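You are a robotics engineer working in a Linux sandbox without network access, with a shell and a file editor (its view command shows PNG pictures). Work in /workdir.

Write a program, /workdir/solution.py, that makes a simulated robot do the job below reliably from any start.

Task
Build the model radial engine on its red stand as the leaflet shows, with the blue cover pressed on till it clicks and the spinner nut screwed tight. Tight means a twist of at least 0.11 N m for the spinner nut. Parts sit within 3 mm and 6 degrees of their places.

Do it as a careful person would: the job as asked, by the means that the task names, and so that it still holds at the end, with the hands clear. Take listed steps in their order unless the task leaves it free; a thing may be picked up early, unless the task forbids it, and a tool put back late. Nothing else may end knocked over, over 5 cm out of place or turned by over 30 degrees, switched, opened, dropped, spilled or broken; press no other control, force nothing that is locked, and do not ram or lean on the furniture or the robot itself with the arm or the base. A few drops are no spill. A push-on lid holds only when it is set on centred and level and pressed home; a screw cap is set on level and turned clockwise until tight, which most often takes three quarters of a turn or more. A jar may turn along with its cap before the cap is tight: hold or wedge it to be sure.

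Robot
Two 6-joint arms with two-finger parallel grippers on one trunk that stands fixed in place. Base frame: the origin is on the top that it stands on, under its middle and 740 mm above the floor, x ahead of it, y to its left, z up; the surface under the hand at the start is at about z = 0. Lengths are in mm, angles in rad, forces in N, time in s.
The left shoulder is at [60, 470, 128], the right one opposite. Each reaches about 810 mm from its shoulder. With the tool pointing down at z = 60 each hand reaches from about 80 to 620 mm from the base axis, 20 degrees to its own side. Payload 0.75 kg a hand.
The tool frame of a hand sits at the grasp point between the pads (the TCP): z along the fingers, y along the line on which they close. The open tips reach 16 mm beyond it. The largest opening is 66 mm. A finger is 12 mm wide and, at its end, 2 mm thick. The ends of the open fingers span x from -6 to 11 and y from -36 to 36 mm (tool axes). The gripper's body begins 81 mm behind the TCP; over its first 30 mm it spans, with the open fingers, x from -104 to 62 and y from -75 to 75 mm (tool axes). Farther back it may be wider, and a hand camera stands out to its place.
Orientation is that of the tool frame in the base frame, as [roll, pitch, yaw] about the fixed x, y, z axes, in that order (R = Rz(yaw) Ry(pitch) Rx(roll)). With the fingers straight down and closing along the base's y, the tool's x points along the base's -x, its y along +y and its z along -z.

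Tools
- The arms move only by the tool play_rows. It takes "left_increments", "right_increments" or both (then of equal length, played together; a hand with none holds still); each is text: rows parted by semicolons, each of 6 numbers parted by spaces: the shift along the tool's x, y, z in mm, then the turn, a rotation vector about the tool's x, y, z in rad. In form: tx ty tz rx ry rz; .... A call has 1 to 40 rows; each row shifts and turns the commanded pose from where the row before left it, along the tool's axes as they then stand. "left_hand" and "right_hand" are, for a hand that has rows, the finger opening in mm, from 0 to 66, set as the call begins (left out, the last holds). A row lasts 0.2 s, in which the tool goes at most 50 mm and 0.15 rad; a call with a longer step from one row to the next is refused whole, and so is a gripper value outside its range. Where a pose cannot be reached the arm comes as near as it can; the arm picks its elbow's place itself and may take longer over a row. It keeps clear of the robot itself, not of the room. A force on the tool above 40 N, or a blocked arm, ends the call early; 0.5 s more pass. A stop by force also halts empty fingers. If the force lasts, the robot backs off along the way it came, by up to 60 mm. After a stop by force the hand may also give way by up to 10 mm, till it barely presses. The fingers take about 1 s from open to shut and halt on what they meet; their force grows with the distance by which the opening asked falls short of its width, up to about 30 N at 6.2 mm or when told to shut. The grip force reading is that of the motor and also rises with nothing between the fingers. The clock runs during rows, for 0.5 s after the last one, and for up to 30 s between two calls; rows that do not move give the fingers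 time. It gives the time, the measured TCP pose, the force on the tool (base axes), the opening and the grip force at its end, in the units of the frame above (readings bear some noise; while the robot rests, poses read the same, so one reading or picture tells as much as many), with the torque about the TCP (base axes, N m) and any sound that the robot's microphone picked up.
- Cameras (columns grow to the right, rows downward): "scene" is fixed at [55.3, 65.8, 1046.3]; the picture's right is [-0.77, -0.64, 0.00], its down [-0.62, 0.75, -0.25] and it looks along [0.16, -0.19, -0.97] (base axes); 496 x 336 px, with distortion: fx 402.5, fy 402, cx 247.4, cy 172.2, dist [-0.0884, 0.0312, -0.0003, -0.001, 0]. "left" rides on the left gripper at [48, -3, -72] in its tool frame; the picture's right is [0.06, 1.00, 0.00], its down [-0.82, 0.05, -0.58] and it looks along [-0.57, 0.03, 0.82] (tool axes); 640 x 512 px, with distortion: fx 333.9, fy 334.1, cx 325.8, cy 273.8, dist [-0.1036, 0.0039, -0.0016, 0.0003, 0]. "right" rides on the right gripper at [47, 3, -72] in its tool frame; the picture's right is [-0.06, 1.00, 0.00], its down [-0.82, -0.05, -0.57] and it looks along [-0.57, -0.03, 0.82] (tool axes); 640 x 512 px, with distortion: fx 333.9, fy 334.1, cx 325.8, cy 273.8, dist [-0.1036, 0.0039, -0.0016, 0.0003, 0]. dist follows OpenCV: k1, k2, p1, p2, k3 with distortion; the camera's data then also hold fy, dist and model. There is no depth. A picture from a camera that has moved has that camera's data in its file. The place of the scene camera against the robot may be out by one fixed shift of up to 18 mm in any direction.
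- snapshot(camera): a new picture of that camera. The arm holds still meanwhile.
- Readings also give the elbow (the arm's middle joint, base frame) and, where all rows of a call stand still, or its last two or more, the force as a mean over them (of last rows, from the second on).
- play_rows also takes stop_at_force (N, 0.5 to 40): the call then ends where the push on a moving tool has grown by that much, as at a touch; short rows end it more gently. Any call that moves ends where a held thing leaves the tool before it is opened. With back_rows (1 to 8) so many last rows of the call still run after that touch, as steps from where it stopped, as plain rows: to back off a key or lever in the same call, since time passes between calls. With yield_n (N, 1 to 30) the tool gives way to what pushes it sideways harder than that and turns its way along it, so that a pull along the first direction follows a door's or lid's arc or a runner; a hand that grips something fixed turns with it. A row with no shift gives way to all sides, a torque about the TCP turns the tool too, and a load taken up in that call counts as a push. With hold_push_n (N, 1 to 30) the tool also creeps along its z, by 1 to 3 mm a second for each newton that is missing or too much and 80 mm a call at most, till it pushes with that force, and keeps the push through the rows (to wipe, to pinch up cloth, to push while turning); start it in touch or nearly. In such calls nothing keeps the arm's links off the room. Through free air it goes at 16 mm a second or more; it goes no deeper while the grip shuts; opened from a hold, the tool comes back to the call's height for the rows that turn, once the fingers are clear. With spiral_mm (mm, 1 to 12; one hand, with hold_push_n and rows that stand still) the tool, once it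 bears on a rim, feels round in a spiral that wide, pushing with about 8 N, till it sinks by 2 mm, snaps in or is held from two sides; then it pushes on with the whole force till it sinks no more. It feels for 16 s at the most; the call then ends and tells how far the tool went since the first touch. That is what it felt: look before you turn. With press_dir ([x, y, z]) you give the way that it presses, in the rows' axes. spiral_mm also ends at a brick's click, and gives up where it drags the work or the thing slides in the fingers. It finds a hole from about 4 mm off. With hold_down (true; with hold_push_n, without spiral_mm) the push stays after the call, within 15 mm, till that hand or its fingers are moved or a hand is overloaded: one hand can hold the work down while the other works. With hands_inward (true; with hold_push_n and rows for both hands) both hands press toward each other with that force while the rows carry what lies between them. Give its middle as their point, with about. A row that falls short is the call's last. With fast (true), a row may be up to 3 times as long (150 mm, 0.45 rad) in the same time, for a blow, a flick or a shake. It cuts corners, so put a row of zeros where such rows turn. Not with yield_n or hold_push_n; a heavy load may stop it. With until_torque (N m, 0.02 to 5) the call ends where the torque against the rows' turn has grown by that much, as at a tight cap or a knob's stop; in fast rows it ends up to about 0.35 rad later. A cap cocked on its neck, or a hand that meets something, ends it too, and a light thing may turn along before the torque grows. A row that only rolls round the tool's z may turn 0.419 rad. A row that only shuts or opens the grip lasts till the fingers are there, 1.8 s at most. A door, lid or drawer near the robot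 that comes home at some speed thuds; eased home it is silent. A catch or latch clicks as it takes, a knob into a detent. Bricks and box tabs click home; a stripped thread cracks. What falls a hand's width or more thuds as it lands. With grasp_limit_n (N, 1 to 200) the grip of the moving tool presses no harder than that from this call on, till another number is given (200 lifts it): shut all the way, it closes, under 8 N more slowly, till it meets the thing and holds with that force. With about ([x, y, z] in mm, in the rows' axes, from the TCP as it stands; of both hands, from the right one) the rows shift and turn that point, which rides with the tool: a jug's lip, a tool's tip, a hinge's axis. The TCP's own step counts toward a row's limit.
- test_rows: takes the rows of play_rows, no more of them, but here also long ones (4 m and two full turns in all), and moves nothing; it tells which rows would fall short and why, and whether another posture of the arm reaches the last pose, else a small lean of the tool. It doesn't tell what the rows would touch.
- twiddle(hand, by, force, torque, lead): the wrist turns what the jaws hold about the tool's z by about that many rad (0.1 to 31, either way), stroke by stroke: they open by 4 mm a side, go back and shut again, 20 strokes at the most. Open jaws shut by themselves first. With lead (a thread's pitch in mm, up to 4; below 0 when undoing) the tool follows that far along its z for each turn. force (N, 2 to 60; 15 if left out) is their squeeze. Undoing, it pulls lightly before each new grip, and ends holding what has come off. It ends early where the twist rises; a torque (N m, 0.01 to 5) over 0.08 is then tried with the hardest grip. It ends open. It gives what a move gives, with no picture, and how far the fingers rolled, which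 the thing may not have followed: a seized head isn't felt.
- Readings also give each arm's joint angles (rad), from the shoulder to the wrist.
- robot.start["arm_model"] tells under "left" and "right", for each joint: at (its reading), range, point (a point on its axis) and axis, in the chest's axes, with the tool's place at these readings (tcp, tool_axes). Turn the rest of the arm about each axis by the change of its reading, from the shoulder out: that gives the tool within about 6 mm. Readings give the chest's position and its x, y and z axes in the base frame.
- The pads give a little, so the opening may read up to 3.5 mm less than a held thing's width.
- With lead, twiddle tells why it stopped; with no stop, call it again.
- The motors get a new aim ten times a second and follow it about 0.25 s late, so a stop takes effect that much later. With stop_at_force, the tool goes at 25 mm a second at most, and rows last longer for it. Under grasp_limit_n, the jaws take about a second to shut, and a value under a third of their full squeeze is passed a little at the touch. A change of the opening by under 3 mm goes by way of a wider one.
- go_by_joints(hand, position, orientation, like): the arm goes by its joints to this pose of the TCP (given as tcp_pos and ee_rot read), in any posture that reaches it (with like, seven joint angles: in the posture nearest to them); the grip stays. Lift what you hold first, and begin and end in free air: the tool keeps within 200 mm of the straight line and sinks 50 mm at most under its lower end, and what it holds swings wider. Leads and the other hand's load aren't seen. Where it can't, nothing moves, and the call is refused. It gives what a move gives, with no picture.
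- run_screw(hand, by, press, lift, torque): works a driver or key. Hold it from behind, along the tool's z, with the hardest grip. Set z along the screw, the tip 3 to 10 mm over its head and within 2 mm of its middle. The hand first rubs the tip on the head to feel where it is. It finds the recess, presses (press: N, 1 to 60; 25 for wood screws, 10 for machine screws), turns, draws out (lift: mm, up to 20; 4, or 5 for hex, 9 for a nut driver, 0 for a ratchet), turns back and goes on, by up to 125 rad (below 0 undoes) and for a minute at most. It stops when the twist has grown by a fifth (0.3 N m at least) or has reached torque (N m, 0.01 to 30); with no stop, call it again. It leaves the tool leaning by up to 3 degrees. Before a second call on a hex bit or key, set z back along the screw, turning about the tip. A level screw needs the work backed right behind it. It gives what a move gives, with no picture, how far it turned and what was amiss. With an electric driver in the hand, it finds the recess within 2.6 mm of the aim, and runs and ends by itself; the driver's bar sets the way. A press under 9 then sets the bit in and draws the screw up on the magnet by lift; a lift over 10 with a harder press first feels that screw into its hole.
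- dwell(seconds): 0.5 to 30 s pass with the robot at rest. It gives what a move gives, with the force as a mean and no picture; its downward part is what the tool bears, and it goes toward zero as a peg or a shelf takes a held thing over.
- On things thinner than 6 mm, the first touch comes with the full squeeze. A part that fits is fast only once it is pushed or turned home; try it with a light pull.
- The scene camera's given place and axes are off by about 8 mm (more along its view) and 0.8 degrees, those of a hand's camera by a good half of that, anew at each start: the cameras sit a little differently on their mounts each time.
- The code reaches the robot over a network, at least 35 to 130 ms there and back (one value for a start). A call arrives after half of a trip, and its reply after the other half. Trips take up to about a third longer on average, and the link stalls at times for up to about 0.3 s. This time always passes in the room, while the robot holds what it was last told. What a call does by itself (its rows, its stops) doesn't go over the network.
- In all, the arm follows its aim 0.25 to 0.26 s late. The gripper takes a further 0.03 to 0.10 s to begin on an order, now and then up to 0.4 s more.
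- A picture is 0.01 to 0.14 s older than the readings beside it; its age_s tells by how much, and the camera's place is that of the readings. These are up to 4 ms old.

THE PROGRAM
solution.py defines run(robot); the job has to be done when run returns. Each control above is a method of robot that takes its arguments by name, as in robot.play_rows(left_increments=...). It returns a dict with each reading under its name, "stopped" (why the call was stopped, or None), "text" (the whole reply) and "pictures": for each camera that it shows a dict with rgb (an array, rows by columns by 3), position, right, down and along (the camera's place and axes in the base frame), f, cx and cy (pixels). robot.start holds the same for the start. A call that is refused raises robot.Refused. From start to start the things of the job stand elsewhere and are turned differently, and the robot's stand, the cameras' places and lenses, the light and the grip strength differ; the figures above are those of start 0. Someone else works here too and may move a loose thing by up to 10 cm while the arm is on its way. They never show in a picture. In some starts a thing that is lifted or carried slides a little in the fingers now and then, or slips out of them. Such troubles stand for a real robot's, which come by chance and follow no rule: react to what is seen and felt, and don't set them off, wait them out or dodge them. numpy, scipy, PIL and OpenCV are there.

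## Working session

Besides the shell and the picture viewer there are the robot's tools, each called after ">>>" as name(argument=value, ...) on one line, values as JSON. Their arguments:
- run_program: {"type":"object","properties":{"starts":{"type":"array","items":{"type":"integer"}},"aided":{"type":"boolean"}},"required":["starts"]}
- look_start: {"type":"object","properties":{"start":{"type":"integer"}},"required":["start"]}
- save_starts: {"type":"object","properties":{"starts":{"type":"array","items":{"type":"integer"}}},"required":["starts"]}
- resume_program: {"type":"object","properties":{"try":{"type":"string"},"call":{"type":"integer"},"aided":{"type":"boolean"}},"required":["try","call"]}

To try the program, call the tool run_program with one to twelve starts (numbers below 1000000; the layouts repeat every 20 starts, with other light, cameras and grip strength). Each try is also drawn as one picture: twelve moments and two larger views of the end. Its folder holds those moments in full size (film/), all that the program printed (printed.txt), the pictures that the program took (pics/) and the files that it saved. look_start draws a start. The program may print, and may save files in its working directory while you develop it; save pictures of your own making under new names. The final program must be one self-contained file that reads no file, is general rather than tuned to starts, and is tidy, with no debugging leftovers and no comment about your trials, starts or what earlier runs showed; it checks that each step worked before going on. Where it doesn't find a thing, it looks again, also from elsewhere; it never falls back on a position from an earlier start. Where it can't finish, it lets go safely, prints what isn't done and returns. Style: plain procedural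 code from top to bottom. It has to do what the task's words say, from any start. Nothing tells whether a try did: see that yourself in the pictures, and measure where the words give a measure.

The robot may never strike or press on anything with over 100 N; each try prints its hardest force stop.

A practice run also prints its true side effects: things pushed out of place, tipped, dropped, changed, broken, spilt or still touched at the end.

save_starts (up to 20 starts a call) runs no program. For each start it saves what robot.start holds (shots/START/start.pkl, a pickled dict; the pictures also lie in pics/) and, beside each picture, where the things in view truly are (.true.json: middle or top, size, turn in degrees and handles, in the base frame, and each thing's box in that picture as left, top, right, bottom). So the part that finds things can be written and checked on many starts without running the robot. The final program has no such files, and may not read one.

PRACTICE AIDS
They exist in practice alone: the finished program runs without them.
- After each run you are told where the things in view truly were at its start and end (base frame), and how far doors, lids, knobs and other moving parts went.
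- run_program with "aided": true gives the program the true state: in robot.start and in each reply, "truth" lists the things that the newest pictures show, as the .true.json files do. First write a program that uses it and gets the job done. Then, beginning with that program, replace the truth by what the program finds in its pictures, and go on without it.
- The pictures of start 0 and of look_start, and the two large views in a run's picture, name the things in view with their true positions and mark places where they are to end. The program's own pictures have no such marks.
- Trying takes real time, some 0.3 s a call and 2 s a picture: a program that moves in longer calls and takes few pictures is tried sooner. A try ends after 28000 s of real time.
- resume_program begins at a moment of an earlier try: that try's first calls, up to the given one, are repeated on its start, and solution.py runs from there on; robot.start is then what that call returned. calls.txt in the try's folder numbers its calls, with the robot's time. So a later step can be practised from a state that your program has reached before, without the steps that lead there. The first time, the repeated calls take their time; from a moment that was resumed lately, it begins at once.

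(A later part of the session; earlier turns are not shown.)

View /workdir/runs/035_start213/film/11_604s.png

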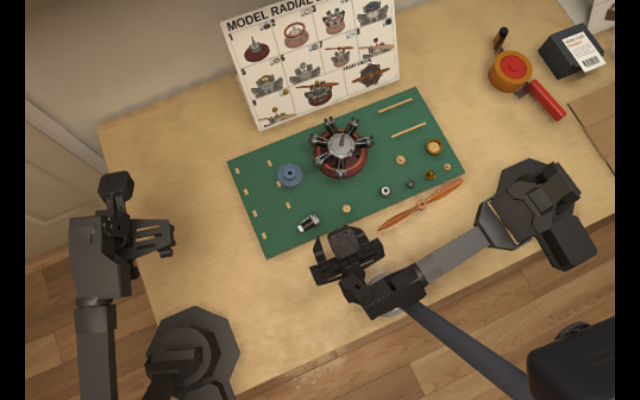

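```bash
cd /workdir; ls; ls dev; wc -l src/*.py; cat build.sh
```

```text
__pycache__
build.sh
dev
pics
py
runs
shots
solution.py
src
start0
truth_all.txt
v
base0.py
cal4.py
data.py
dims.py
final_v1.py
fitkin.py
geo.py
h.py
kin.py
kin12.pkl
kin3.pkl
kk.py
models.pkl
mont.py
pics4.pkl
poses.pkl
recal.py
resid.py
sight.pkl
src_ctx10
src_ctx11
src_ctx4
src_ctx5
src_ctx7
src_ctx8
src_ctx9
synth.py
testfind.py
testplan.py
truthfit.py
x1.py
x2.py
x3.py
x4.py
x5.py
xc.py
xdrop.py
xn.py
xr.py
zoom.py
   165 src/10_math.py
   183 src/15_shapes.py
   217 src/20_motion.py
   132 src/25_world.py
   182 src/30_camera.py
   102 src/40_fit.py
   245 src/50_find.py
   218 src/55_survey.py
   231 src/60_plan.py
   324 src/70_handle.py
   166 src/75_nut.py
    35 src/80_start.py
    37 src/90_run.py
    78 src/dbg.py
  2315 total
#!/bin/bash
# build.sh main.py ... -> debug build with those files; build.sh final -> clean build
cd /workdir/src
if [ "$1" = final ]; then cat [0-9]*.py | grep -v '# DBG' > ../solution.py
else cat [0-9]*.py dbg.py "$@" > ../solution.py; fi
python3 -m py_compile ../solution.py && wc -l ../solution.py
```

```bash
cd /workdir; cat src/25_world.py
```

```text
# ---------------------------------------------------------------- keeping clear

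MAT = 11.
BOARD = np.array([[-178., -280.], [102., 280.]])
LEAFLET_FOOT, LEAFLET_SPAN, LEAFLET_LEAN = 118., 225., 26 * DEG
POLE_RADIUS = 48.
RESTS = np.array(  # the board's wooden rests for the parts: middle, half sides, rounding and top
    [(x, -196, 3.5, 52, 0, 18) for x in (-11.5, 68.5)]
    + [(x, y, 8, 4, 0, 14) for y, xs in ((178, (-73, -11, 51)), (262, (-122, -60, 2, 64))) for x in xs]
    + [(x, y, 0, 0, r, top) for x, y, disc, pin, tip in ((-80, -136, 12.5, 4.5, 26), (-84, -232, 20, 15, 22), (-146, -240, 9, 4.5, 26),
                                                         (-142, 48, 10.5, 3, 26), (-150, -128, 7, 3, 22), (-150, -184, 7, 2, 22))
       for r, top in ((disc, 18), (pin, tip))])


def off_board(X):
    """Signed distance from the board's outline."""
    d = np.abs(X[..., :2] - BOARD.mean(0)) - np.diff(BOARD, axis=0)[0] / 2
    return norm(np.maximum(d, 0)) + np.minimum(d.max(-1), 0)


def above_ground(X):
    out, up = off_board(X), X[..., 2] - MAT
    return np.minimum(X[..., 2], np.where((out > 0) & (up > 0), np.hypot(out, up), np.maximum(out, up)))


def off_rests(X):
    """Distance from the wooden rests on the board."""
    d, low = np.full(X.shape[:-1], FAR), X[..., 2] < RESTS[:, 5].max() + FAR
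    Y = X[low][:, None]
    out = norm(np.maximum(np.abs(Y[..., :2] - RESTS[:, :2]) - RESTS[:, 2:4], 0)) - RESTS[:, 4]
    up = Y[..., 2] - RESTS[:, 5]
    d[low] = np.where((out > 0) & (up > 0), np.hypot(out, up), np.maximum(out - 3 * (out == 0), up)).min(1, initial=FAR)
    return d


def off_furniture(X, stand):
    """Distance from the leaflet behind the board, the robot's pole and the arms' bases."""
    x, y, z = np.moveaxis(X, -1, 0)
    leaflet = np.maximum((LEAFLET_FOOT - x) * np.cos(LEAFLET_LEAN) + z * np.sin(LEAFLET_LEAN), np.abs(y) - LEAFLET_SPAN)
    pole = np.hypot(x + stand[0], y + stand[1]) - POLE_RADIUS + np.clip(z - 50, 0, 12)
    r = np.hypot(x + stand[0] - SHOULDER[0], np.abs(y + stand[1]) - SHOULDER[1])
    return np.minimum.reduce([leaflet, pole, np.maximum(r - 102, z - 20), np.maximum(r - 62, z - 175)])


def off_things(X, but=()):
    """Distance from points to the nearest thing that isn't in a hand."""
    d = np.full(X.shape[:-1], FAR)
    for thing in S.things:
        if thing.pose is not None and not thing.held and not any(thing is other for other in but):
            near = norm(X - thing.pose[:3, 3]) < thing.kind.radius + FAR
            if near.any():
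                d[near] = np.minimum(d[near], distance_to(thing.kind, apply(inv(thing.pose), X[near])))
    return d


def on_stand(thing):
    return norm(thing.pose[:2, 3] - S.engine.pose[:2, 3]) < STAND_RADIUS


def fingers(width):
    one = S.finger + [0, width / 2, 0]
    return np.vstack([one, one * [1, -1, 1]])


def off_shaft(T):
    """Distance of the gripper's body from the engine's shaft, which is thin enough to slip between its points."""
    X = apply(inv(T) @ S.engine.pose, np.outer(np.arange(SHAFT_TOP - 3, 70, -8), UP))
    d = np.abs(X[..., None, :] - BODY.mean(2)) - np.diff(BODY)[..., 0] / 2
    return (norm(np.maximum(d, 0)) + np.minimum(d.max(-1), 0)).min((-1, -2)) - 3.5


def clearance(arm, T, width, load=None, but=()):
    """Least distance of the hand and its load from everything, for each tool pose in T. The ground counts as nearer than it is."""
    points = [fingers(width), S.body]
    if load:
        points.append(apply(load.in_hand, load.kind.skin[::len(load.kind.skin) // 300 + 1]))
    X = apply(T, np.vstack(points))
    height = above_ground(X)
    room = np.minimum.reduce([height, 3 + height / 4, off_rests(X), off_furniture(X, arm.stand), off_things(X, but)])
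    return np.minimum(room.min(-1), off_shaft(T))


def within_reach(arm, T, q):
    """Whether the arm is neither stretched, nor folded against itself, nor far over on the other's side."""
    return (in_range(q) & (q[..., 2] > .6) & (q[..., 2] + .2 * q[..., 4] < 2.85) & (np.abs(q[..., 5]) < 2.75)
            & ((T[..., 1, 3] + arm.stand[1]) * arm.side > -190))


def free_way(arm, a, b, width, care):
    """Whether the hand stays clear between two postures; near them it may be as close to things as it is there."""
    T = tool_at(arm, [a] + between(arm, a, b, 12, .1))
    ends = clearance(arm, T[[0, -1]], width, arm.load)
    moved = np.r_[0, np.cumsum(norm(np.diff(apply(T, [(0, 0, 16), (-80, 0, -90)]), axis=0)).max(1))]
    margin = np.minimum(12 * care, np.minimum(ends[0] + .2 * care * moved, ends[1] + .2 * care * (moved[-1] - moved)) - 1.5)
    return all(np.all(clearance(arm, T[k::4], width, arm.load) >= margin[k::4]) for k in range(min(4, len(T))))


def outlets(arm, q, width, care):
    """A posture, and the roomy ones that it leads to by raising the arm, drawing it in or swinging it aside."""
    steps = np.array([(0, -.05, 0), (0, -.11, 0), (0, -.2, 0), (0, -.35, 0), (0, -.25, .2), (0, -.5, .35), (0, -.75, .5),
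                      (0, -.1, -.25), (.15, -.15, 0), (-.15, -.15, 0)])
    return [q] + [p for p in q + np.c_[steps, 0 * steps] if np.all(p[1:3] > LOWEST[1:3]) and p[2] < HIGHEST[2]
                  and clearance(arm, tool_at(arm, p), width, arm.load) > 10 * care and free_way(arm, q, p, width, care)]


def route(arm, goal, width):
    """Postures on a free way to goal; None if there is none."""
    if free_way(arm, arm.q, goal, width, 1):
        return [arm.q, goal]
    for care in (1, .4):
        ways = [[arm.q, a, b, goal] for b, a in product(outlets(arm, goal, width, care), outlets(arm, arm.q, width, care))]
        for way in sorted(ways, key=lambda way: norm(np.diff(way, axis=0)[:, :3]).sum()):
            if free_way(arm, way[1], way[2], width, care):
                return way
    return None


def travel(arm, goal, grip=None):
    """Go through free air to the joint angles of goal."""
    for _ in range(3):
        if not arm.aim_known:
            inch(arm, np.zeros(6))
        stops = route(arm, goal, arm.width if grip is None else max(grip, arm.width))
        if stops is None:
            raise Trouble('no free way for the %s hand' % arm.name)
        pace = (22., .1) if arm.load else (36., .125)
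        path = [q for a, b in zip(stops, stops[1:]) if np.any(a != b) for q in between(arm, a, b, *pace)]
        if follow(arm, path or [goal], grip, 1):
            return
    raise Trouble('the %s arm was stopped on its way' % arm.name)
```

```bash
cd /workdir; cp dev/final_v1.py solution.py; cp -r src dev/src_ctx12; cat src/10_math.py src/20_motion.py
```

```text
"""Build the model radial engine on its red stand, in the leaflet's order.

The arms' readings are some millimetres and degrees out, so each arm is first calibrated on the grid of the cutting mat.
The parts are found by fitting their shapes to the hand cameras' pictures. Each is taken, measured in the fingers, lined up
over its seat and let down, and a picture checks that it sits. Last, the nut is screwed tight and the propeller is lined up.
Lengths are in mm. The work frame has the base frame's axes and its origin on the table under the middle of the stand.
"""
import re
from itertools import product
from types import SimpleNamespace as Bag

import cv2
import numpy as np
from scipy.ndimage import map_coordinates
from scipy.optimize import least_squares
from scipy.spatial import ConvexHull
from scipy.spatial.transform import Rotation

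DEG = np.pi / 180
UP = np.array([0., 0., 1.])
S = Bag()
RANDOM = np.random.default_rng(0)


class Trouble(Exception):
    """A step did not work out."""


class Refusal(Trouble):
    """The robot did not take a call."""


# ---------------------------------------------------------------- poses (4 x 4, mm)

def pose(R=np.eye(3), p=(0, 0, 0)):
    T = np.zeros(np.broadcast_shapes(np.shape(R)[:-2], np.shape(p)[:-1]) + (4, 4))
    T[..., :3, :3], T[..., :3, 3], T[..., 3, 3] = R, p, 1
    return T


def shift(x=0., y=0., z=0.):
    return pose(p=(x, y, z))


def turn(x=0., y=0., z=0.):
    return pose(cv2.Rodrigues(np.array([x, y, z], float))[0])


def inv(T):
    R = np.swapaxes(T[..., :3, :3], -1, -2)
    return pose(R, -(R @ T[..., :3, 3:])[..., 0])


def rotvec(R):
    return Rotation.from_matrix(R[..., :3, :3]).as_rotvec()


def apply(T, X):
    """Points moved by one pose, or a row of points for each of many poses."""
    return np.asarray(X, float) @ np.swapaxes(T[..., :3, :3], -1, -2) + (T[:3, 3] if T.ndim == 2 else T[..., None, :3, 3])


def nudged(T, d):
    """T shifted by d[:3] and turned about its own origin by d[3:], both in outer axes."""
    return pose(Rotation.from_rotvec(d[..., 3:]).as_matrix() @ T[..., :3, :3], T[..., :3, 3] + d[..., :3])


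def difference(A, B):
    """The d with nudged(B, d) = A."""
    return np.concatenate([(A - B)[..., :3, 3], rotvec(A @ inv(B))], -1)


def norm(v):
    return np.linalg.norm(v, axis=-1)


def unit(v):
    return v / np.maximum(norm(v), 1e-9)[..., None]


def wrap(a, period=2 * np.pi):
    return (a + period / 2) % period - period / 2


def heading(T):
    return np.arctan2(T[..., 1, 0], T[..., 0, 0])


def tilt(T):
    return np.arccos(np.clip(T[..., 2, 2], -1, 1))


def circle(radius, z, n=24):
    a = np.arange(n) * 2 * np.pi / n
    return np.c_[radius * np.cos(a), radius * np.sin(a), np.full(n, float(z))]


def upright(yaw=0., lean=0.):
    """Tool pointing down with its camera looking towards yaw; lean > 0 makes the view steeper."""
    return turn(z=yaw) @ turn(y=np.pi + lean)


# ---------------------------------------------------------------- arm kinematics

SHOULDER = np.array([60., 470., 128.])
UPPER, CRANK, FOREARM, TOOL = 300., 59.5, 300., 199.75
LOWEST = np.array([-2.95, -1.7, .42, -2.9, .25, -2.95])
HIGHEST = np.array([2.95, 1.15, 2.9, 2.9, 2.13, 2.95])


def hinge(angle, i, j):
    R = np.zeros(np.shape(angle) + (3, 3)) + np.eye(3)
    R[..., i, i] = R[..., j, j] = np.cos(angle)
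    R[..., j, i], R[..., i, j] = np.sin(angle), -np.sin(angle)
    return R


def forward(arm, q):
    """Tool pose in the base frame for one set of joint angles or for many."""
    q = np.moveaxis(np.asarray(q, float), -1, 0)
    R = hinge(q[0], 0, 1) @ hinge(q[1], 2, 0)
    p = arm.shoulder + R @ [CRANK, 0, UPPER]
    R = R @ hinge(q[2], 2, 0)
    p = p + R[..., 2] * FOREARM
    R = R @ hinge(q[3], 0, 1) @ hinge(q[4], 2, 0) @ hinge(q[5], 0, 1)
    return pose(R, p + R[..., 2] * TOOL)


def inverse(arm, T):
    """Joint angles for tool poses in the base frame; a stretched arm where they are too far."""
    x, y, z = np.moveaxis(T[..., :3, 3] - T[..., :3, 2] * TOOL - arm.shoulder, -1, 0)
    upper, crank = np.hypot(UPPER, CRANK), np.arctan2(CRANK, UPPER)
    bend = np.arccos(np.clip((x * x + y * y + z * z - upper ** 2 - FOREARM ** 2) / (2 * upper * FOREARM), -1, 1))
    waist, elbow = np.arctan2(y, x), bend + crank
    lift = np.arctan2(np.hypot(x, y), z) - crank - np.arctan2(FOREARM * np.sin(bend), upper + FOREARM * np.cos(bend))
    M = np.swapaxes(hinge(waist, 0, 1) @ hinge(lift + elbow, 2, 0), -1, -2) @ T[..., :3, :3]
    return np.stack([waist, lift, elbow, np.arctan2(M[..., 1, 2], M[..., 0, 2]),
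                     np.arccos(np.clip(M[..., 2, 2], -1, 1)), np.arctan2(M[..., 2, 1], -M[..., 2, 0])], -1)


def stretch(q):
    """Horizontal distance from shoulder to wrist, in metres."""
    q = np.asarray(q)
    return (UPPER * np.sin(q[..., 1]) + CRANK * np.cos(q[..., 1])
            + FOREARM * np.sin(q[..., 1] + q[..., 2])) / 1000


def joint_errors(arm, q):
    """What the true joint angles have beyond their readings."""
    return arm.zero + arm.drift + np.multiply.outer(stretch(q) - .45, [0, arm.flex, 0, 0, 0, 0])


def tool_at(arm, q=None):
    """True tool pose in the work frame, whose origin lies under the middle of the stand."""
    q = arm.q if q is None else np.asarray(q)
    return arm.base @ forward(arm, q + joint_errors(arm, q))


def joints_for(arm, T):
    q = inverse(arm, inv(arm.base) @ T)
    return q - joint_errors(arm, q - arm.zero)


def in_range(q):
    return np.all((q >= LOWEST) & (q <= HIGHEST), -1)


# ---------------------------------------------------------------- moving

OPEN = 66.
STIFFNESS = np.array([43, 265, 227, 10, 37, 10]) * 1e3  # N mm a radian


def call(control, **args):
    try:
        reply = getattr(S.robot, control)(**args)
    except S.robot.Refused as refusal:
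        raise Refusal('%s was refused: %s' % (control, refusal))
    take_readings(reply)
    return reply


def read_pose(reply, name):
    return pose(Rotation.from_euler('xyz', reply[name + '_ee_rot']).as_matrix(), reply[name + '_tcp_pos'])


def take_readings(reply):
    for arm in S.arms:
        if arm.name + '_tcp_pos' in reply:
            arm.q = inverse(arm, read_pose(reply, arm.name))
            arm.width = reply[arm.name + '_grip_width']
            arm.twist = reply[arm.name + '_ft_torque'][2]
            arm.squeeze = reply[arm.name + '_finger_force']  # DBG
    for sound in re.findall('snap|click|pop', str(reply.get('heard'))):
        S.cover_fast = sound != 'pop'


def friction_band(arm, q):
    """Reading minus command at which each joint starts to move up (row 0) or down (row 1)."""
    load = stretch(q)
    return arm.band + 1e-3 * np.array([[-2.5, -11 + 30 * load, -3, -3, -3.5, -4],
                                       [2.5, 8 + 62 * load, 17, 3, 3.5, 4]])


def lag_for(arm, q, motion):
    """The lag of joints that move by motion; the middle of the band for those that hardly do."""
    low, high = friction_band(arm, q)
    return (low + high) / 2 - np.clip(motion / 1.2e-3, -1, 1) * (high - low) / 2


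def learn_friction(arm, way):
    """After a slow move in free air each joint that went up or down lags by the edge of its band."""
    band, lag = friction_band(arm, arm.q), arm.q - arm.aim
    for row, sign in enumerate((1, -1)):
        surprise = np.clip(lag - band[row], -.008, .008)
        arm.band[row] += .35 * surprise * ((way == sign) | (surprise * sign < 0))
    arm.band += np.outer([-.5, .5], np.maximum(.002 - np.diff(friction_band(arm, arm.q), axis=0)[0], 0))


def as_text(rows):
    return '; '.join(' '.join('%.5f' % v for v in row) for row in rows)


def went_through(arm, reply, aim):
    """Note the command that a move has left. False if the robot cut the move short."""
    cut = reply['stopped'] or any('out of reach' in key for key in reply)
    arm.aim = arm.q.copy() if cut else aim
    arm.aim_known = arm.aim_known and not cut
    if arm.load and (arm.width < arm.load.gap - 7 or 'left the tool' in str(reply['stopped'])):
        thing, arm.load = arm.load, None
        thing.pose = tool_at(arm) @ thing.in_hand
        lose(thing)
        raise Trouble('the %s slipped out of the fingers' % thing.kind.name)
    return not cut


def play(arm, aims, grip=None, rest=0, **options):
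    """Command the joint angles in aims, a row each."""
    if not len(aims):
        aims, rest = [arm.aim], rest - 1
    aims = np.array(list(aims) + [aims[-1]] * rest)
    for first in range(0, len(aims), 40):
        part = aims[first:first + 40]
        T = forward(arm, np.vstack([arm.aim, part]))
        steps = [inv(a) @ b for a, b in zip(T, T[1:])]
        args = {arm.name + '_increments': as_text(np.r_[s[:3, 3], rotvec(s)] for s in steps)}
        if grip is not None and first == 0:
            args[arm.name + '_hand'] = arm.grip = float(np.clip(grip, 0, OPEN))
        if not went_through(arm, call('play_rows', **args, **options), part[-1]):
            return False
    return True


def steer(arm, aim):
    """In free air: command joint angles absolutely, which is more exact than rows are."""
    aim = np.clip(aim, LOWEST - .08, HIGHEST + .06)
    T = forward(arm, aim)
    like = np.insert(aim * [-arm.side, 1, 1, -arm.side, 1, -arm.side], 2, 0)
    try:
        reply = call('go_by_joints', hand=arm.name, position=T[:3, 3].tolist(), like=like.tolist(),
                     orientation=Rotation.from_matrix(T[:3, :3]).as_euler('xyz').tolist())
    except Refusal:
        dbg('REFUSED', __import__('sys').exc_info()[1])  # DBG
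        return play(arm, between(arm, arm.aim, aim), rest=1)
    arm.aim_known = True
    return went_through(arm, reply, aim)


def between(arm, a, b, step=36., swing=.125):
    """Joint angles from a to b, close enough together to be a row each."""
    for n in range(1, 200):
        path = np.linspace(a, b, n + 1)
        T = forward(arm, path)
        if (norm(np.diff(T[:, :3, 3], axis=0)).max() <= step
                and norm(rotvec(np.swapaxes(T[:-1], 1, 2) @ T[1:])).max() <= swing):
            return list(path[1:])


def follow(arm, path, grip=None, rest=0, **options):
    """Go through joint angles, leading each joint by its friction."""
    ahead = np.diff(np.vstack([arm.q, path]), axis=0)
    ahead = ahead + np.vstack([ahead[1:], ahead[-1:]])
    aims = []
    for q, motion in zip(path, ahead):
        aims += between(arm, aims[-1] if aims else arm.aim, q - lag_for(arm, q, motion), 49, .148)
    return play(arm, aims, grip, rest, **options)


def glide(arm, T, step=10., grip=None, rest=1, free=True):
    """Move the tool along a straight line, step mm a row."""
    start, before = tool_at(arm), arm.q
    d = difference(T, start)
    n = int(max(norm(d[:3]) / step, norm(d[3:]) / .08)) + 1
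    path = [joints_for(arm, nudged(start, d * (i + 1) / n)) for i in range(n)]
    path = np.clip(path, LOWEST - [.08, .08, .12, .08, .1, .08], HIGHEST + .05)
    done = follow(arm, path, grip, rest)
    if done and free and n > 2:
        last = path[-1] - path[-3]
        learn_friction(arm, np.sign(last) * (np.abs(last) > .005) * ((arm.q - before) * np.sign(last) > .005))
    return done


def jacobian(arm, point=(0, 0, 0)):
    """How a point of the tool shifts and turns with each joint."""
    T = tool_at(arm, arm.q + np.vstack([np.zeros(6), 1e-5 * np.eye(6)])) @ shift(*point)
    return np.array([difference(moved, T[0]) for moved in T[1:]]).T * 1e5


def inch(arm, motion):
    """In free air: move some joints a little, and take the pull off the others so that they stay."""
    before, way = arm.q, np.sign(motion)
    lead, lag = lag_for(arm, before, way), arm.q - arm.aim
    lead = np.where((lag - lead) * way < 0, np.clip(lag, lead - .006, lead + .006), lead)
    done = steer(arm, before + motion - lead)
    if done:
        learn_friction(arm, way * ((arm.q - before) * way > .003))
    return done


def relax(arm):
    """Take the pull off all joints."""
    play(arm, between(arm, arm.aim, arm.q - lag_for(arm, arm.q, 0)), rest=1)


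def settle(arm, T, across, along, angle, point=FINGERTIP, tries=4):
    """Bring a point of the tool to where T puts it, with as few of the large joints as will do."""
    scale = np.r_[1, 1, .5, 25, 25, 25]
    for _ in range(tries):
        miss = difference(T @ shift(*point), tool_at(arm) @ shift(*point))
        if norm(miss[:2]) < across and abs(miss[2]) < along and norm(miss[3:]) < angle:
            return
        J = jacobian(arm, point)
        miss[2] *= abs(miss[2]) > .8 * along
        for joints in ([3, 4, 5], [1, 3, 4, 5], [0, 1, 3, 4, 5], [1, 2, 3, 4, 5], range(6)):
            motion = np.zeros(6)
            motion[joints] = np.linalg.lstsq((J * scale[:, None])[:, joints], miss * scale, rcond=None)[0]
            left = miss - J @ motion
            if norm(left[:2]) < .6 * across and abs(left[2]) < .6 * along and norm(left[3:]) < .8 * angle:
                break
        if not inch(arm, np.clip(motion, -.12, .12) * (np.abs(motion) > .0012)):
            return
    dbg('   unsettled', difference(T @ shift(*point), tool_at(arm) @ shift(*point)) / [1, 1, 1, DEG, DEG, DEG])  # DBG


def line_up(arm, point, target, across):
    """Turn the wrist till the shoulder alone would swing a point of the tool through target.
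    The wrist's joints move in small jerks, so each is tried until it lands well and then left alone."""
    for attempt in range(14):
        J = jacobian(arm, point)[:3, [1, 3, 4]]
        wrist = np.linalg.solve(J, target - apply(tool_at(arm), point))[1:]
        off = np.abs(wrist) * norm(J[:2, 1:].T) > across * (1 + attempt / 14)
        if not off.any() and attempt:
            break
        inch(arm, np.r_[0, 0, 0, np.clip(wrist, -.04, .04) * off, 0])
    dbg('   lined up', attempt, wrist * norm(J[:2, 1:].T))  # DBG


def swing(arm, point, depth):
    """Lower a point of the tool, or raise it, by the shoulder alone; the other joints stay stuck."""
    motion = np.array([0, -depth / jacobian(arm, point)[2, 1], 0, 0, 0, 0])
    start = arm.q - lag_for(arm, arm.q, motion)
    start[1] = (max if depth > 0 else min)(start[1], arm.aim[1])
    return play(arm, between(arm, arm.aim, start + motion, 2.5), rest=2)


def plunge(arm, T, point=(0, 0, 0), step=2.5):
    """A short way down or up to T by the shoulder, while the wrist keeps a point of the tool on its line."""
    joints, motion = [1, 3, 4, 5], np.zeros(6)
    miss = difference(T @ shift(*point), tool_at(arm) @ shift(*point))
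    motion[joints] = np.linalg.solve(jacobian(arm, point)[[0, 1, 2, 5]][:, joints], miss[[0, 1, 2, 5]])
    return follow(arm, arm.q + np.outer(np.linspace(0, 1, int(abs(miss[2]) / step) + 2)[1:], np.clip(motion, -.1, .1)), rest=2)


def set_grip(arm, width, rest=3, **options):
    play(arm, [], width, rest, **options)


def bear_down(arm, force, point=(0, 0, 0), rest=2):
    """Press a point of the tool down with about this many newtons, by the shoulder; the other joints only stand firm."""
    torque = jacobian(arm, point)[2] * -force
    aim = arm.q - lag_for(arm, arm.q, np.array([0, .01, 0, 0, 0, 0]) * (force > 0)) + torque / STIFFNESS * [0, 1, 1, 1, 1, 0]
    return play(arm, np.linspace(arm.aim, aim, 3)[1:], rest=rest)
```

```bash
cd /workdir; cat src/70_handle.py src/80_start.py src/90_run.py
```

```text
# ---------------------------------------------------------------- picking and placing

def check_in_hand(arm, pic):
    """Measure how the load sits in the fingers: much as it was gripped, unless the picture shows plainly that it has slid.
    Small round parts show their tilt poorly."""
    thing, tool = arm.load, tool_at(arm)
    thing.pose, squat = tool @ thing.gripped, thing.kind.radius < 36 and len(thing.kind.turns) > 1
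    pads, sway = shift(*apply(inv(thing.gripped), PADS)), (1.5, .6, 1) if squat else (3, 4, 3)
    prior = near(thing.pose @ pads, (1, .5, 1), sway, tool)
    fits = [judged(thing, tool @ thing.in_hand, [pic], lambda T: prior(T @ pads), (4, 2.5))]
    fits += [refit(thing, pic, (2.5, .5, 3), degrees, tool, pads[:3, 3]) for degrees in [sway] * int(squat) + [(4, 8, 2.5)]]
    best = np.argmax([fit.score - doubt for fit, doubt in zip(fits, (0, .035, .12))])
    dbg('   in hand', 'SLID' * best, told(inv(tool) @ fits[best].pose, thing.gripped), '%.2f %.2f' % (fits[best].match, fits[best].colour), np.array([f.score for f in fits]), 'w', arm.width, truth_near(thing.kind, fits[best].pose))  # DBG
    if fits[best].match > .3:
        thing.in_hand = inv(tool) @ fits[best].pose
        thing.gripped = thing.in_hand if best else thing.gripped
    thing.pose = tool @ thing.in_hand


def check_engine(pic):
    """Measure where the engine stands; it is loose on the mat. Once the cover hides the crankcase, the parts on it help."""
    names = ('cylinder', 'cover', 'housing', 'spacer') if S.parts['cover'][0].done else ()
    riders = [thing for name in names for thing in S.parts[name] if thing.done]
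    flat = shift(*S.engine.pose[:2, 3]) @ turn(z=heading(S.engine.pose))
    fit = fit_shape(S.engine, flat, [pic], near(flat, (1.5, 1.5, .5), (.1, .1, 2)), count=500, riders=riders)
    if fit.match < .38:
        wide = fit_shape(S.engine, flat, [pic], near(flat, (8, 8, .5), (.1, .1, 8)), (40, 40, 28, 20, 14, 7, 4, 2.5), 500, riders=riders)
        dbg('   WIDE', told(fit.pose), told(wide.pose), '%.2f %.2f' % (fit.match, wide.match))  # DBG
        fit = wide if wide.match > fit.match + .06 else fit
    dbg('   engine', told(fit.pose), '%.2f' % fit.match, fit.points, 'grid', getattr(pic, 'grid', None))  # DBG
    if fit.match > .28:
        moved, S.engine.pose = fit.pose @ inv(S.engine.pose), fit.pose
        for thing in S.things[1:]:
            if thing.pose is not None and not thing.held and on_stand(thing):
                thing.pose = moved @ thing.pose


def check_place(arm, thing):
    """Look at a part that should lie before the hand, and measure its pose. False if it isn't there."""
    pic = look(arm)
    if on_stand(thing):
        check_engine(pic)
        fit = refit(thing, pic, (1.2, 1.2, 2.5), (3, 3, 4))
    else:
        sway = 2 if levelled(thing.kind, thing.pose)[1] else 5
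        fit = refit(thing, pic, (4, 4, .8), (sway, sway, 8))
    dbg('   place', thing.kind.name, told(fit.pose), 'moved', told(fit.pose, thing.pose), '%.2f %.2f' % (fit.match, fit.colour), truth_near(thing.kind, fit.pose))  # DBG
    if fit.good:
        thing.pose = fit.pose @ turn(z=-heading(inv(thing.pose) @ fit.pose) * (len(thing.kind.turns) > 2))
    return fit.good


def reach_round(arm, T):
    """Bring the open fingers to the tool pose T, along their own direction. False if they don't get there."""
    glide(arm, T @ shift(z=-22), 7)
    settle(arm, T @ shift(z=-22), 1.8, 4, 2.5 * DEG, tries=2)
    glide(arm, T, 4, rest=2)
    settle(arm, T, 1.3, .8, 2.5 * DEG, tries=3)
    miss = apply(inv(T) @ tool_at(arm), FINGERTIP) - FINGERTIP
    dbg('   at grip', miss)  # DBG
    return norm(miss) < 4


def take_hold(move):
    """Check that the part still lies there, and shut the fingers on it."""
    arm, thing = move.arm, move.thing
    thing.pose = thing.pose @ move.turn
    opening, planned = min(move.gap + ROOM_TO_TAKE, OPEN), thing.pose @ move.grip
    thing.failed.append(planned)
    take_turn(arm)
    travel(arm, joints_for(arm, planned @ shift(z=-HOVER)), opening)
    if not check_place(arm, thing):
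        lose(thing)
        raise Trouble('the %s is not where it was' % thing.kind.name)
    T = thing.pose @ move.grip
    spare, expected = elbow_room(arm, np.array([T, planned]), move.gap, ROOM_TO_TAKE, thing)
    if norm((T - planned)[:3, 3]) > 8 or spare < min(expected, .6) - 1.1:
        thing.failed.pop()
        raise Trouble('the %s has shifted' % thing.kind.name)
    if not reach_round(arm, T):
        raise Trouble('the fingers did not get round the %s' % thing.kind.name)
    set_grip(arm, 0, 4, grasp_limit_n=200)
    dbg('   shut', arm.width, arm.squeeze)  # DBG
    if not move.gap - 7.5 < arm.width < move.gap + 3:
        raise Trouble('the fingers did not close on the %s' % thing.kind.name)
    tool = tool_at(arm)
    thing.in_hand = inv(tool) @ thing.pose
    thing.in_hand[1, 3] -= apply(inv(tool) @ T, FINGERTIP)[1] - move.aside
    thing.gripped, thing.held, thing.gap, arm.load = thing.in_hand, True, arm.width, thing


def lift(arm):
    thing, tool = arm.load, tool_at(arm)
    height = lift_for(thing)
    plunge(arm, shift(z=min(height, 14)) @ tool, FINGERTIP)
    glide(arm, shift(z=height) @ tool, 6)
    check_in_hand(arm, look(arm))
    thing.failed = []


def let_go(arm):
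    """Open the fingers a little and draw back. Easing off first could pull the cover from its catch."""
    thing = arm.load
    if not (thing.kind is S.kinds.cover and S.cover_fast):
        relax(arm)
    thing.pose, thing.held, arm.load = tool_at(arm) @ thing.in_hand, False, None
    set_grip(arm, thing.gap + 1 + ROOM_TO_LEAVE)
    glide(arm, tool_at(arm) @ shift(z=-HOVER), 6)


def holding_at(thing, T, height):
    """The tool pose that holds a thing so high over the pose T."""
    return shift(z=height) @ T @ inv(thing.in_hand)


def leave(arm):
    """Let go of the load on the ground, and see how it has come to lie."""
    thing = arm.load
    let_go(arm)
    thing.pose, thing.parked, thing.failed = levelled(thing.kind, rested(thing.kind, thing.pose))[0], thing.parked + 1, []
    if not check_place(arm, thing):
        lose(thing)


def drag(arm, aside):
    """Slide the load away from what it lies hard against."""
    tool = tool_at(arm)
    glide(arm, shift(*tool[:2, 1] * 4.5 * aside, .5) @ tool, 3, free=False)
    leave(arm)


def park(arm, goal):
    thing = arm.load
    travel(arm, joints_for(arm, holding_at(thing, goal, LIFT)))
    check_in_hand(arm, look(arm))
    glide(arm, holding_at(thing, goal, 5), 6)
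    settle(arm, holding_at(thing, goal, 5), 4, 3, 2.5 * DEG, tries=1)
    plunge(arm, holding_at(thing, goal, -1.5))
    leave(arm)


def sight(arm, goal):
    """Measure the load and the engine in one picture, and make sure that the load can still be seated as it is held."""
    thing, pic = arm.load, look(arm)
    check_in_hand(arm, pic)
    check_engine(pic)
    T = holding_at(thing, S.engine.pose @ goal, 0)
    if joints_for(arm, T)[2] < .45 or clearance(arm, T, thing.gap + 1, but=[thing]) < -2.5:
        raise Trouble('the %s has slid too far in the fingers' % thing.kind.name)


def off_seat(arm, goal):
    """Where the load's leading point is, against where it has to end."""
    nose = arm.load.kind.nose
    return apply(tool_at(arm) @ arm.load.in_hand, nose) - apply(S.engine.pose @ goal, nose)


def pass_gate(arm, goal, gate, across):
    """Line the load up just over a narrow place and let it in; failing that, feel around it."""
    thing = arm.load
    if off_seat(arm, goal)[2] > gate + 15:
        glide(arm, holding_at(thing, S.engine.pose @ goal, gate + 5), 4, free=False)
        sight(arm, goal)
    for aside in np.vstack([np.zeros((2, 3)), circle(.9, 0, 4), circle(1.5, 0, 5)]):
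        T, nose = holding_at(thing, S.engine.pose @ goal @ shift(*aside), gate), apply(thing.in_hand, thing.kind.nose)
        rise = jacobian(arm, nose)[:, 1]
        lean = rise[3:] / rise[2] * (.7 * gate if gate < LAST_STRETCH else 0)  # the shoulder takes it back on the way down
        settle(arm, nudged(T @ shift(*nose), np.r_[0, 0, 4, lean]) @ shift(*-nose), 2.5, 2, 1.2 * DEG, nose)
        line_up(arm, nose, apply(T, nose), across)
        dbg('   over gate', off_seat(arm, goal))  # DBG
        for _ in range(2):
            if off_seat(arm, goal)[2] > gate - 3.3:
                swing(arm, nose, off_seat(arm, goal)[2] - gate + 4.5)
                dbg('   by arm', off_seat(arm, goal))  # DBG
        sight(arm, goal)
        dbg('   gate', gate, off_seat(arm, goal))  # DBG
        if off_seat(arm, goal)[2] < max(gate - 2.3, .6) or norm(off_seat(arm, goal) / [1.2, 1.2, 2.3]) < 1:
            return
        swing(arm, nose, off_seat(arm, goal)[2] - gate - 4)
        sight(arm, goal)
    raise Trouble('the %s does not go in' % thing.kind.name)


def snap_on(arm, point):
    """Press ever harder till the cover has clicked."""
    for force in (6, 10, 15, 20, 26, 32):
        if not S.cover_fast:
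            bear_down(arm, force, point, 3)
    return S.cover_fast


def insert(arm, goal):
    thing = arm.load
    travel(arm, joints_for(arm, holding_at(thing, S.engine.pose @ goal, clear_height(thing.kind))))
    sight(arm, goal)
    for gate, across in thing.kind.gates:
        pass_gate(arm, goal, gate, across)
    for attempt in range(3):
        if attempt:
            sight(arm, goal)
        if attempt or off_seat(arm, goal)[2] > LAST_STRETCH:
            glide(arm, holding_at(thing, S.engine.pose @ goal, 7), 4, free=False)
        nose = apply(thing.in_hand, thing.kind.nose)
        plunge(arm, holding_at(thing, S.engine.pose @ goal, -2), nose)
        if snap_on(arm, nose) if thing.kind is S.kinds.cover else off_seat(arm, goal)[2] < 3.3:
            break
        dbg('   STUCK', off_seat(arm, goal))  # DBG
    dbg('   down', off_seat(arm, goal))  # DBG
    let_go(arm)
    check_seat(arm, thing, goal)
    if not thing.done:
        raise Trouble('the %s is not on its seat' % thing.kind.name)


def check_seat(arm, thing, goal):
    """Count a part as done if a picture shows it on its seat, rather than on a ledge over it or where it was left."""
    pic, fits = look(arm), []
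    check_engine(pic)
    seat = S.engine.pose @ goal
    guesses = [seat] + [shift(z=gate) @ seat for gate, _ in thing.kind.gates if gate > 8]
    if thing.pose is not None and norm((thing.pose - seat)[:3, 3]) > 4:
        guesses.append(thing.pose)
    for T in guesses:
        thing.pose = T
        fits.append(refit(thing, pic, *(((.5, .5, 2.5), (3, 3, 6)) if T is seat else ((1.5, 1.5, 2.5), (5, 5, 6)))))
    fit = max(fits, key=lambda fit: fit.good + fit.score + .05 * (fit is fits[0]))
    off = inv(seat) @ fit.pose
    dbg('   ON', thing.kind.name, told(off), '%.2f %.2f' % (fit.match, fit.colour), np.array([f.score for f in fits]), truth_near(thing.kind, fit.pose))  # DBG
    slack = 2.5 if thing.kind is S.kinds.cylinder else 4
    thing.done = fit.good and norm(off[:2, 3]) < 3 and off[2, 3] < slack and tilt(off) < 12 * DEG
    thing.pose = seat if thing.done and len(thing.kind.turns) > 2 else fit.pose
    if not fit.good:
        lose(thing)


def look_at_seat(thing, goal):
    """See whether a part that was lost over the engine has dropped onto it."""
    arm, target = nearer_arm(), apply(S.engine.pose @ goal, thing.kind.middle)
    take_turn(arm)
    options = viewpoints(arm, target, 165)
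    steepness = unit((tool_at(arm, options) @ arm.mount)[:, :3, 3] - target)[:, 2]
    if go_to_best(arm, options, -np.abs(steepness - .9) - .02 * norm(options - arm.q)):
        check_seat(arm, thing, goal)


def put_aside(arm):
    """Put the load down on bare mat."""
    thing = arm.load
    thing.pose = tool_at(arm) @ thing.in_hand
    lie = max((lie for lie, _ in ways_to_lie(thing)), key=lambda lie: thing.pose[2, :3] @ lie[2, :3])
    poses = parking_places(thing, lie) @ laid(thing.kind, lie)
    cost = strain(arm, poses @ inv(thing.in_hand), LIFT)
    if on_stand(thing):
        glide(arm, shift(z=lift_for(thing)) @ tool_at(arm), 4, free=False)
    for P in poses[np.argsort(cost)][:np.isfinite(cost).sum()]:
        if clearance(arm, P @ inv(thing.in_hand), thing.gap + ROOM_TO_LEAVE, but=[thing]) > -2.5:
            return park(arm, P)


def recover():
    """After a mishap: hands empty and clear."""
    for arm in S.arms:
        for step in (put_aside, put_aside, let_go):
            try:
                if arm.load:
                    step(arm)
            except Exception as trouble:
                dbg('CLEARING', trouble, '' if isinstance(trouble, Trouble) else __import__('traceback').format_exc())  # DBG
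                print('While clearing up:', trouble)
        if clearance(arm, tool_at(arm), arm.width) < 10:
            if arm.grip < arm.width - 3:
                set_grip(arm, arm.width + ROOM_TO_LEAVE)
            glide(arm, tool_at(arm) @ shift(z=-HOVER), 6)


def persist(step, *args, tries=3):
    """Do a step, and after a mishap clear up and do it again."""
    for left in reversed(range(tries)):
        try:
            return step(*args)
        except Exception as trouble:
            dbg('TROUBLE', trouble, '' if isinstance(trouble, Trouble) else __import__('traceback').format_exc())  # DBG
            recover()
            if not left:
                raise
            print('Trying again:', trouble)


def bring(name, slot):
    """Bring a loose part of this kind to its seat on the engine, by way of the mat where it needs another grip."""
    things = [thing for thing in S.parts[name] if not thing.done]
    seat = turn(z=slot * SECTOR) @ things[0].kind.seat
    for _ in range(5):
        for thing in things:
            if thing.pose is None and thing.last is not None and norm(thing.last[:2]) < STAND_RADIUS + 30:
                look_at_seat(thing, seat)
                if thing.done:
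                    return
            if thing.pose is None and (thing.last is not None or all(other.pose is None for other in things)):
                search(thing)
        found = [thing for thing in things if thing.pose is not None]
        for thing in found:
            thing.pose = levelled(thing.kind, thing.pose)[0]
        begun = [thing for thing in found if thing.parked or on_stand(thing)]
        move = plan(begun or found, seat)
        if not np.isfinite(move.cost):
            lose(move.thing)
            raise Trouble('no hand can take the %s as it lies' % move.thing.kind.name)
        dbg('MOVE', move.arm.name, move.thing.kind.name, told(move.thing.pose), 'park ' + told(move.goal) if move.parking else 'seat', '%.1f' % move.cost, 'grip', told(move.grip @ turn(y=np.pi)))  # DBG
        take_hold(move)
        if move.aside:
            drag(move.arm, move.aside)
            continue
        lift(move.arm)
        if not move.parking:
            return insert(move.arm, move.goal)
        park(move.arm, move.goal)
    raise Trouble('the %s does not get into a grip that seats it' % things[0].kind.name)


def mount(name, slot):
    persist(bring, name, slot, tries=8)


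# ---------------------------------------------------------------- the job

def lens_of(picture):
    K = np.array([[picture['f'], 0, picture['cx']], [0, picture.get('fy', picture['f']), picture['cy']], [0, 0, 1]], float)
    return Bag(K=K, dist=np.array(picture.get('dist', np.zeros(5)), float), size=np.shape(picture['rgb'])[:2])


def make_world():
    S.kinds = make_kinds()
    teach_handling(S.kinds)
    S.finger, S.body = make_hand()
    S.engine = Bag(kind=S.kinds.crankcase, pose=np.eye(4), held=False)
    S.parts = {name: [Bag(kind=kind, pose=None, last=None, held=False, done=False, parked=0, failed=[])
                      for _ in range(7 if name == 'cylinder' else 1)]
               for name, kind in vars(S.kinds).items() if hasattr(kind, 'seat')}
    S.things = [S.engine] + sum(S.parts.values(), [])


def set_up(robot):
    S.robot, S.arms, S.cover_fast = robot, [], False
    make_world()
    for name, side in (('left', 1), ('right', -1)):
        picture = robot.start['pictures'][name]
        arm = Bag(name=name, side=side, shoulder=SHOULDER * [1, side, 1], drift=np.zeros(6), band=np.zeros((2, 6)),
                  sightings=[], tips=None, aim_known=False, grip=OPEN, load=None, lens=lens_of(picture),
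                  given_mount=inv(read_pose(robot.start, name)) @ camera_pose(picture))
        set_model(arm, MODEL_GUESS)
        arm.home = inverse(arm, shift(250, 410 * side, 260) @ upright(-.3 * side))
        S.arms.append(arm)
    take_readings(robot.start)
    for arm in S.arms:
        arm.aim = arm.q
        steer(arm, arm.home)


STEPS = ([('exhaust', 0)] + [('cylinder', slot) for slot in (0, 1, 6, 2, 5, 3, 4)]
         + [(name, 0) for name in ('cover', 'ignition', 'housing', 'propeller', 'spacer', 'nut')])


def build():
    for name, slot in STEPS[sum(getattr(thing, 'done', 0) for thing in S.things):]:
        save_state('%s %d' % (name, slot))  # DBG
        mount(name, slot)
        if S.parts['cover'][0].done and not S.cover_fast:
            persist(press_cover)
    save_state('tighten')  # DBG
    persist(tighten)
    save_state('straighten')  # DBG
    persist(straighten)


def withdraw():
    for arm in S.arms:
        travel(arm, arm.home, OPEN)


def run(robot):
    set_up(robot)
    try:
        persist(take_stock)
        build()
        print('The engine is built.')
    except Exception as trouble:
        dbg('GIVEN UP', trouble)  # DBG
        missing = [thing.kind.name for thing in S.things[1:] if not thing.done]
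        print('Not done: %s. Parts not on the engine: %s.' % (trouble, ', '.join(missing) or 'none'))
    try:
        persist(withdraw)
    except Exception as trouble:
        print('Not done: the hands are not drawn back;', trouble)
```

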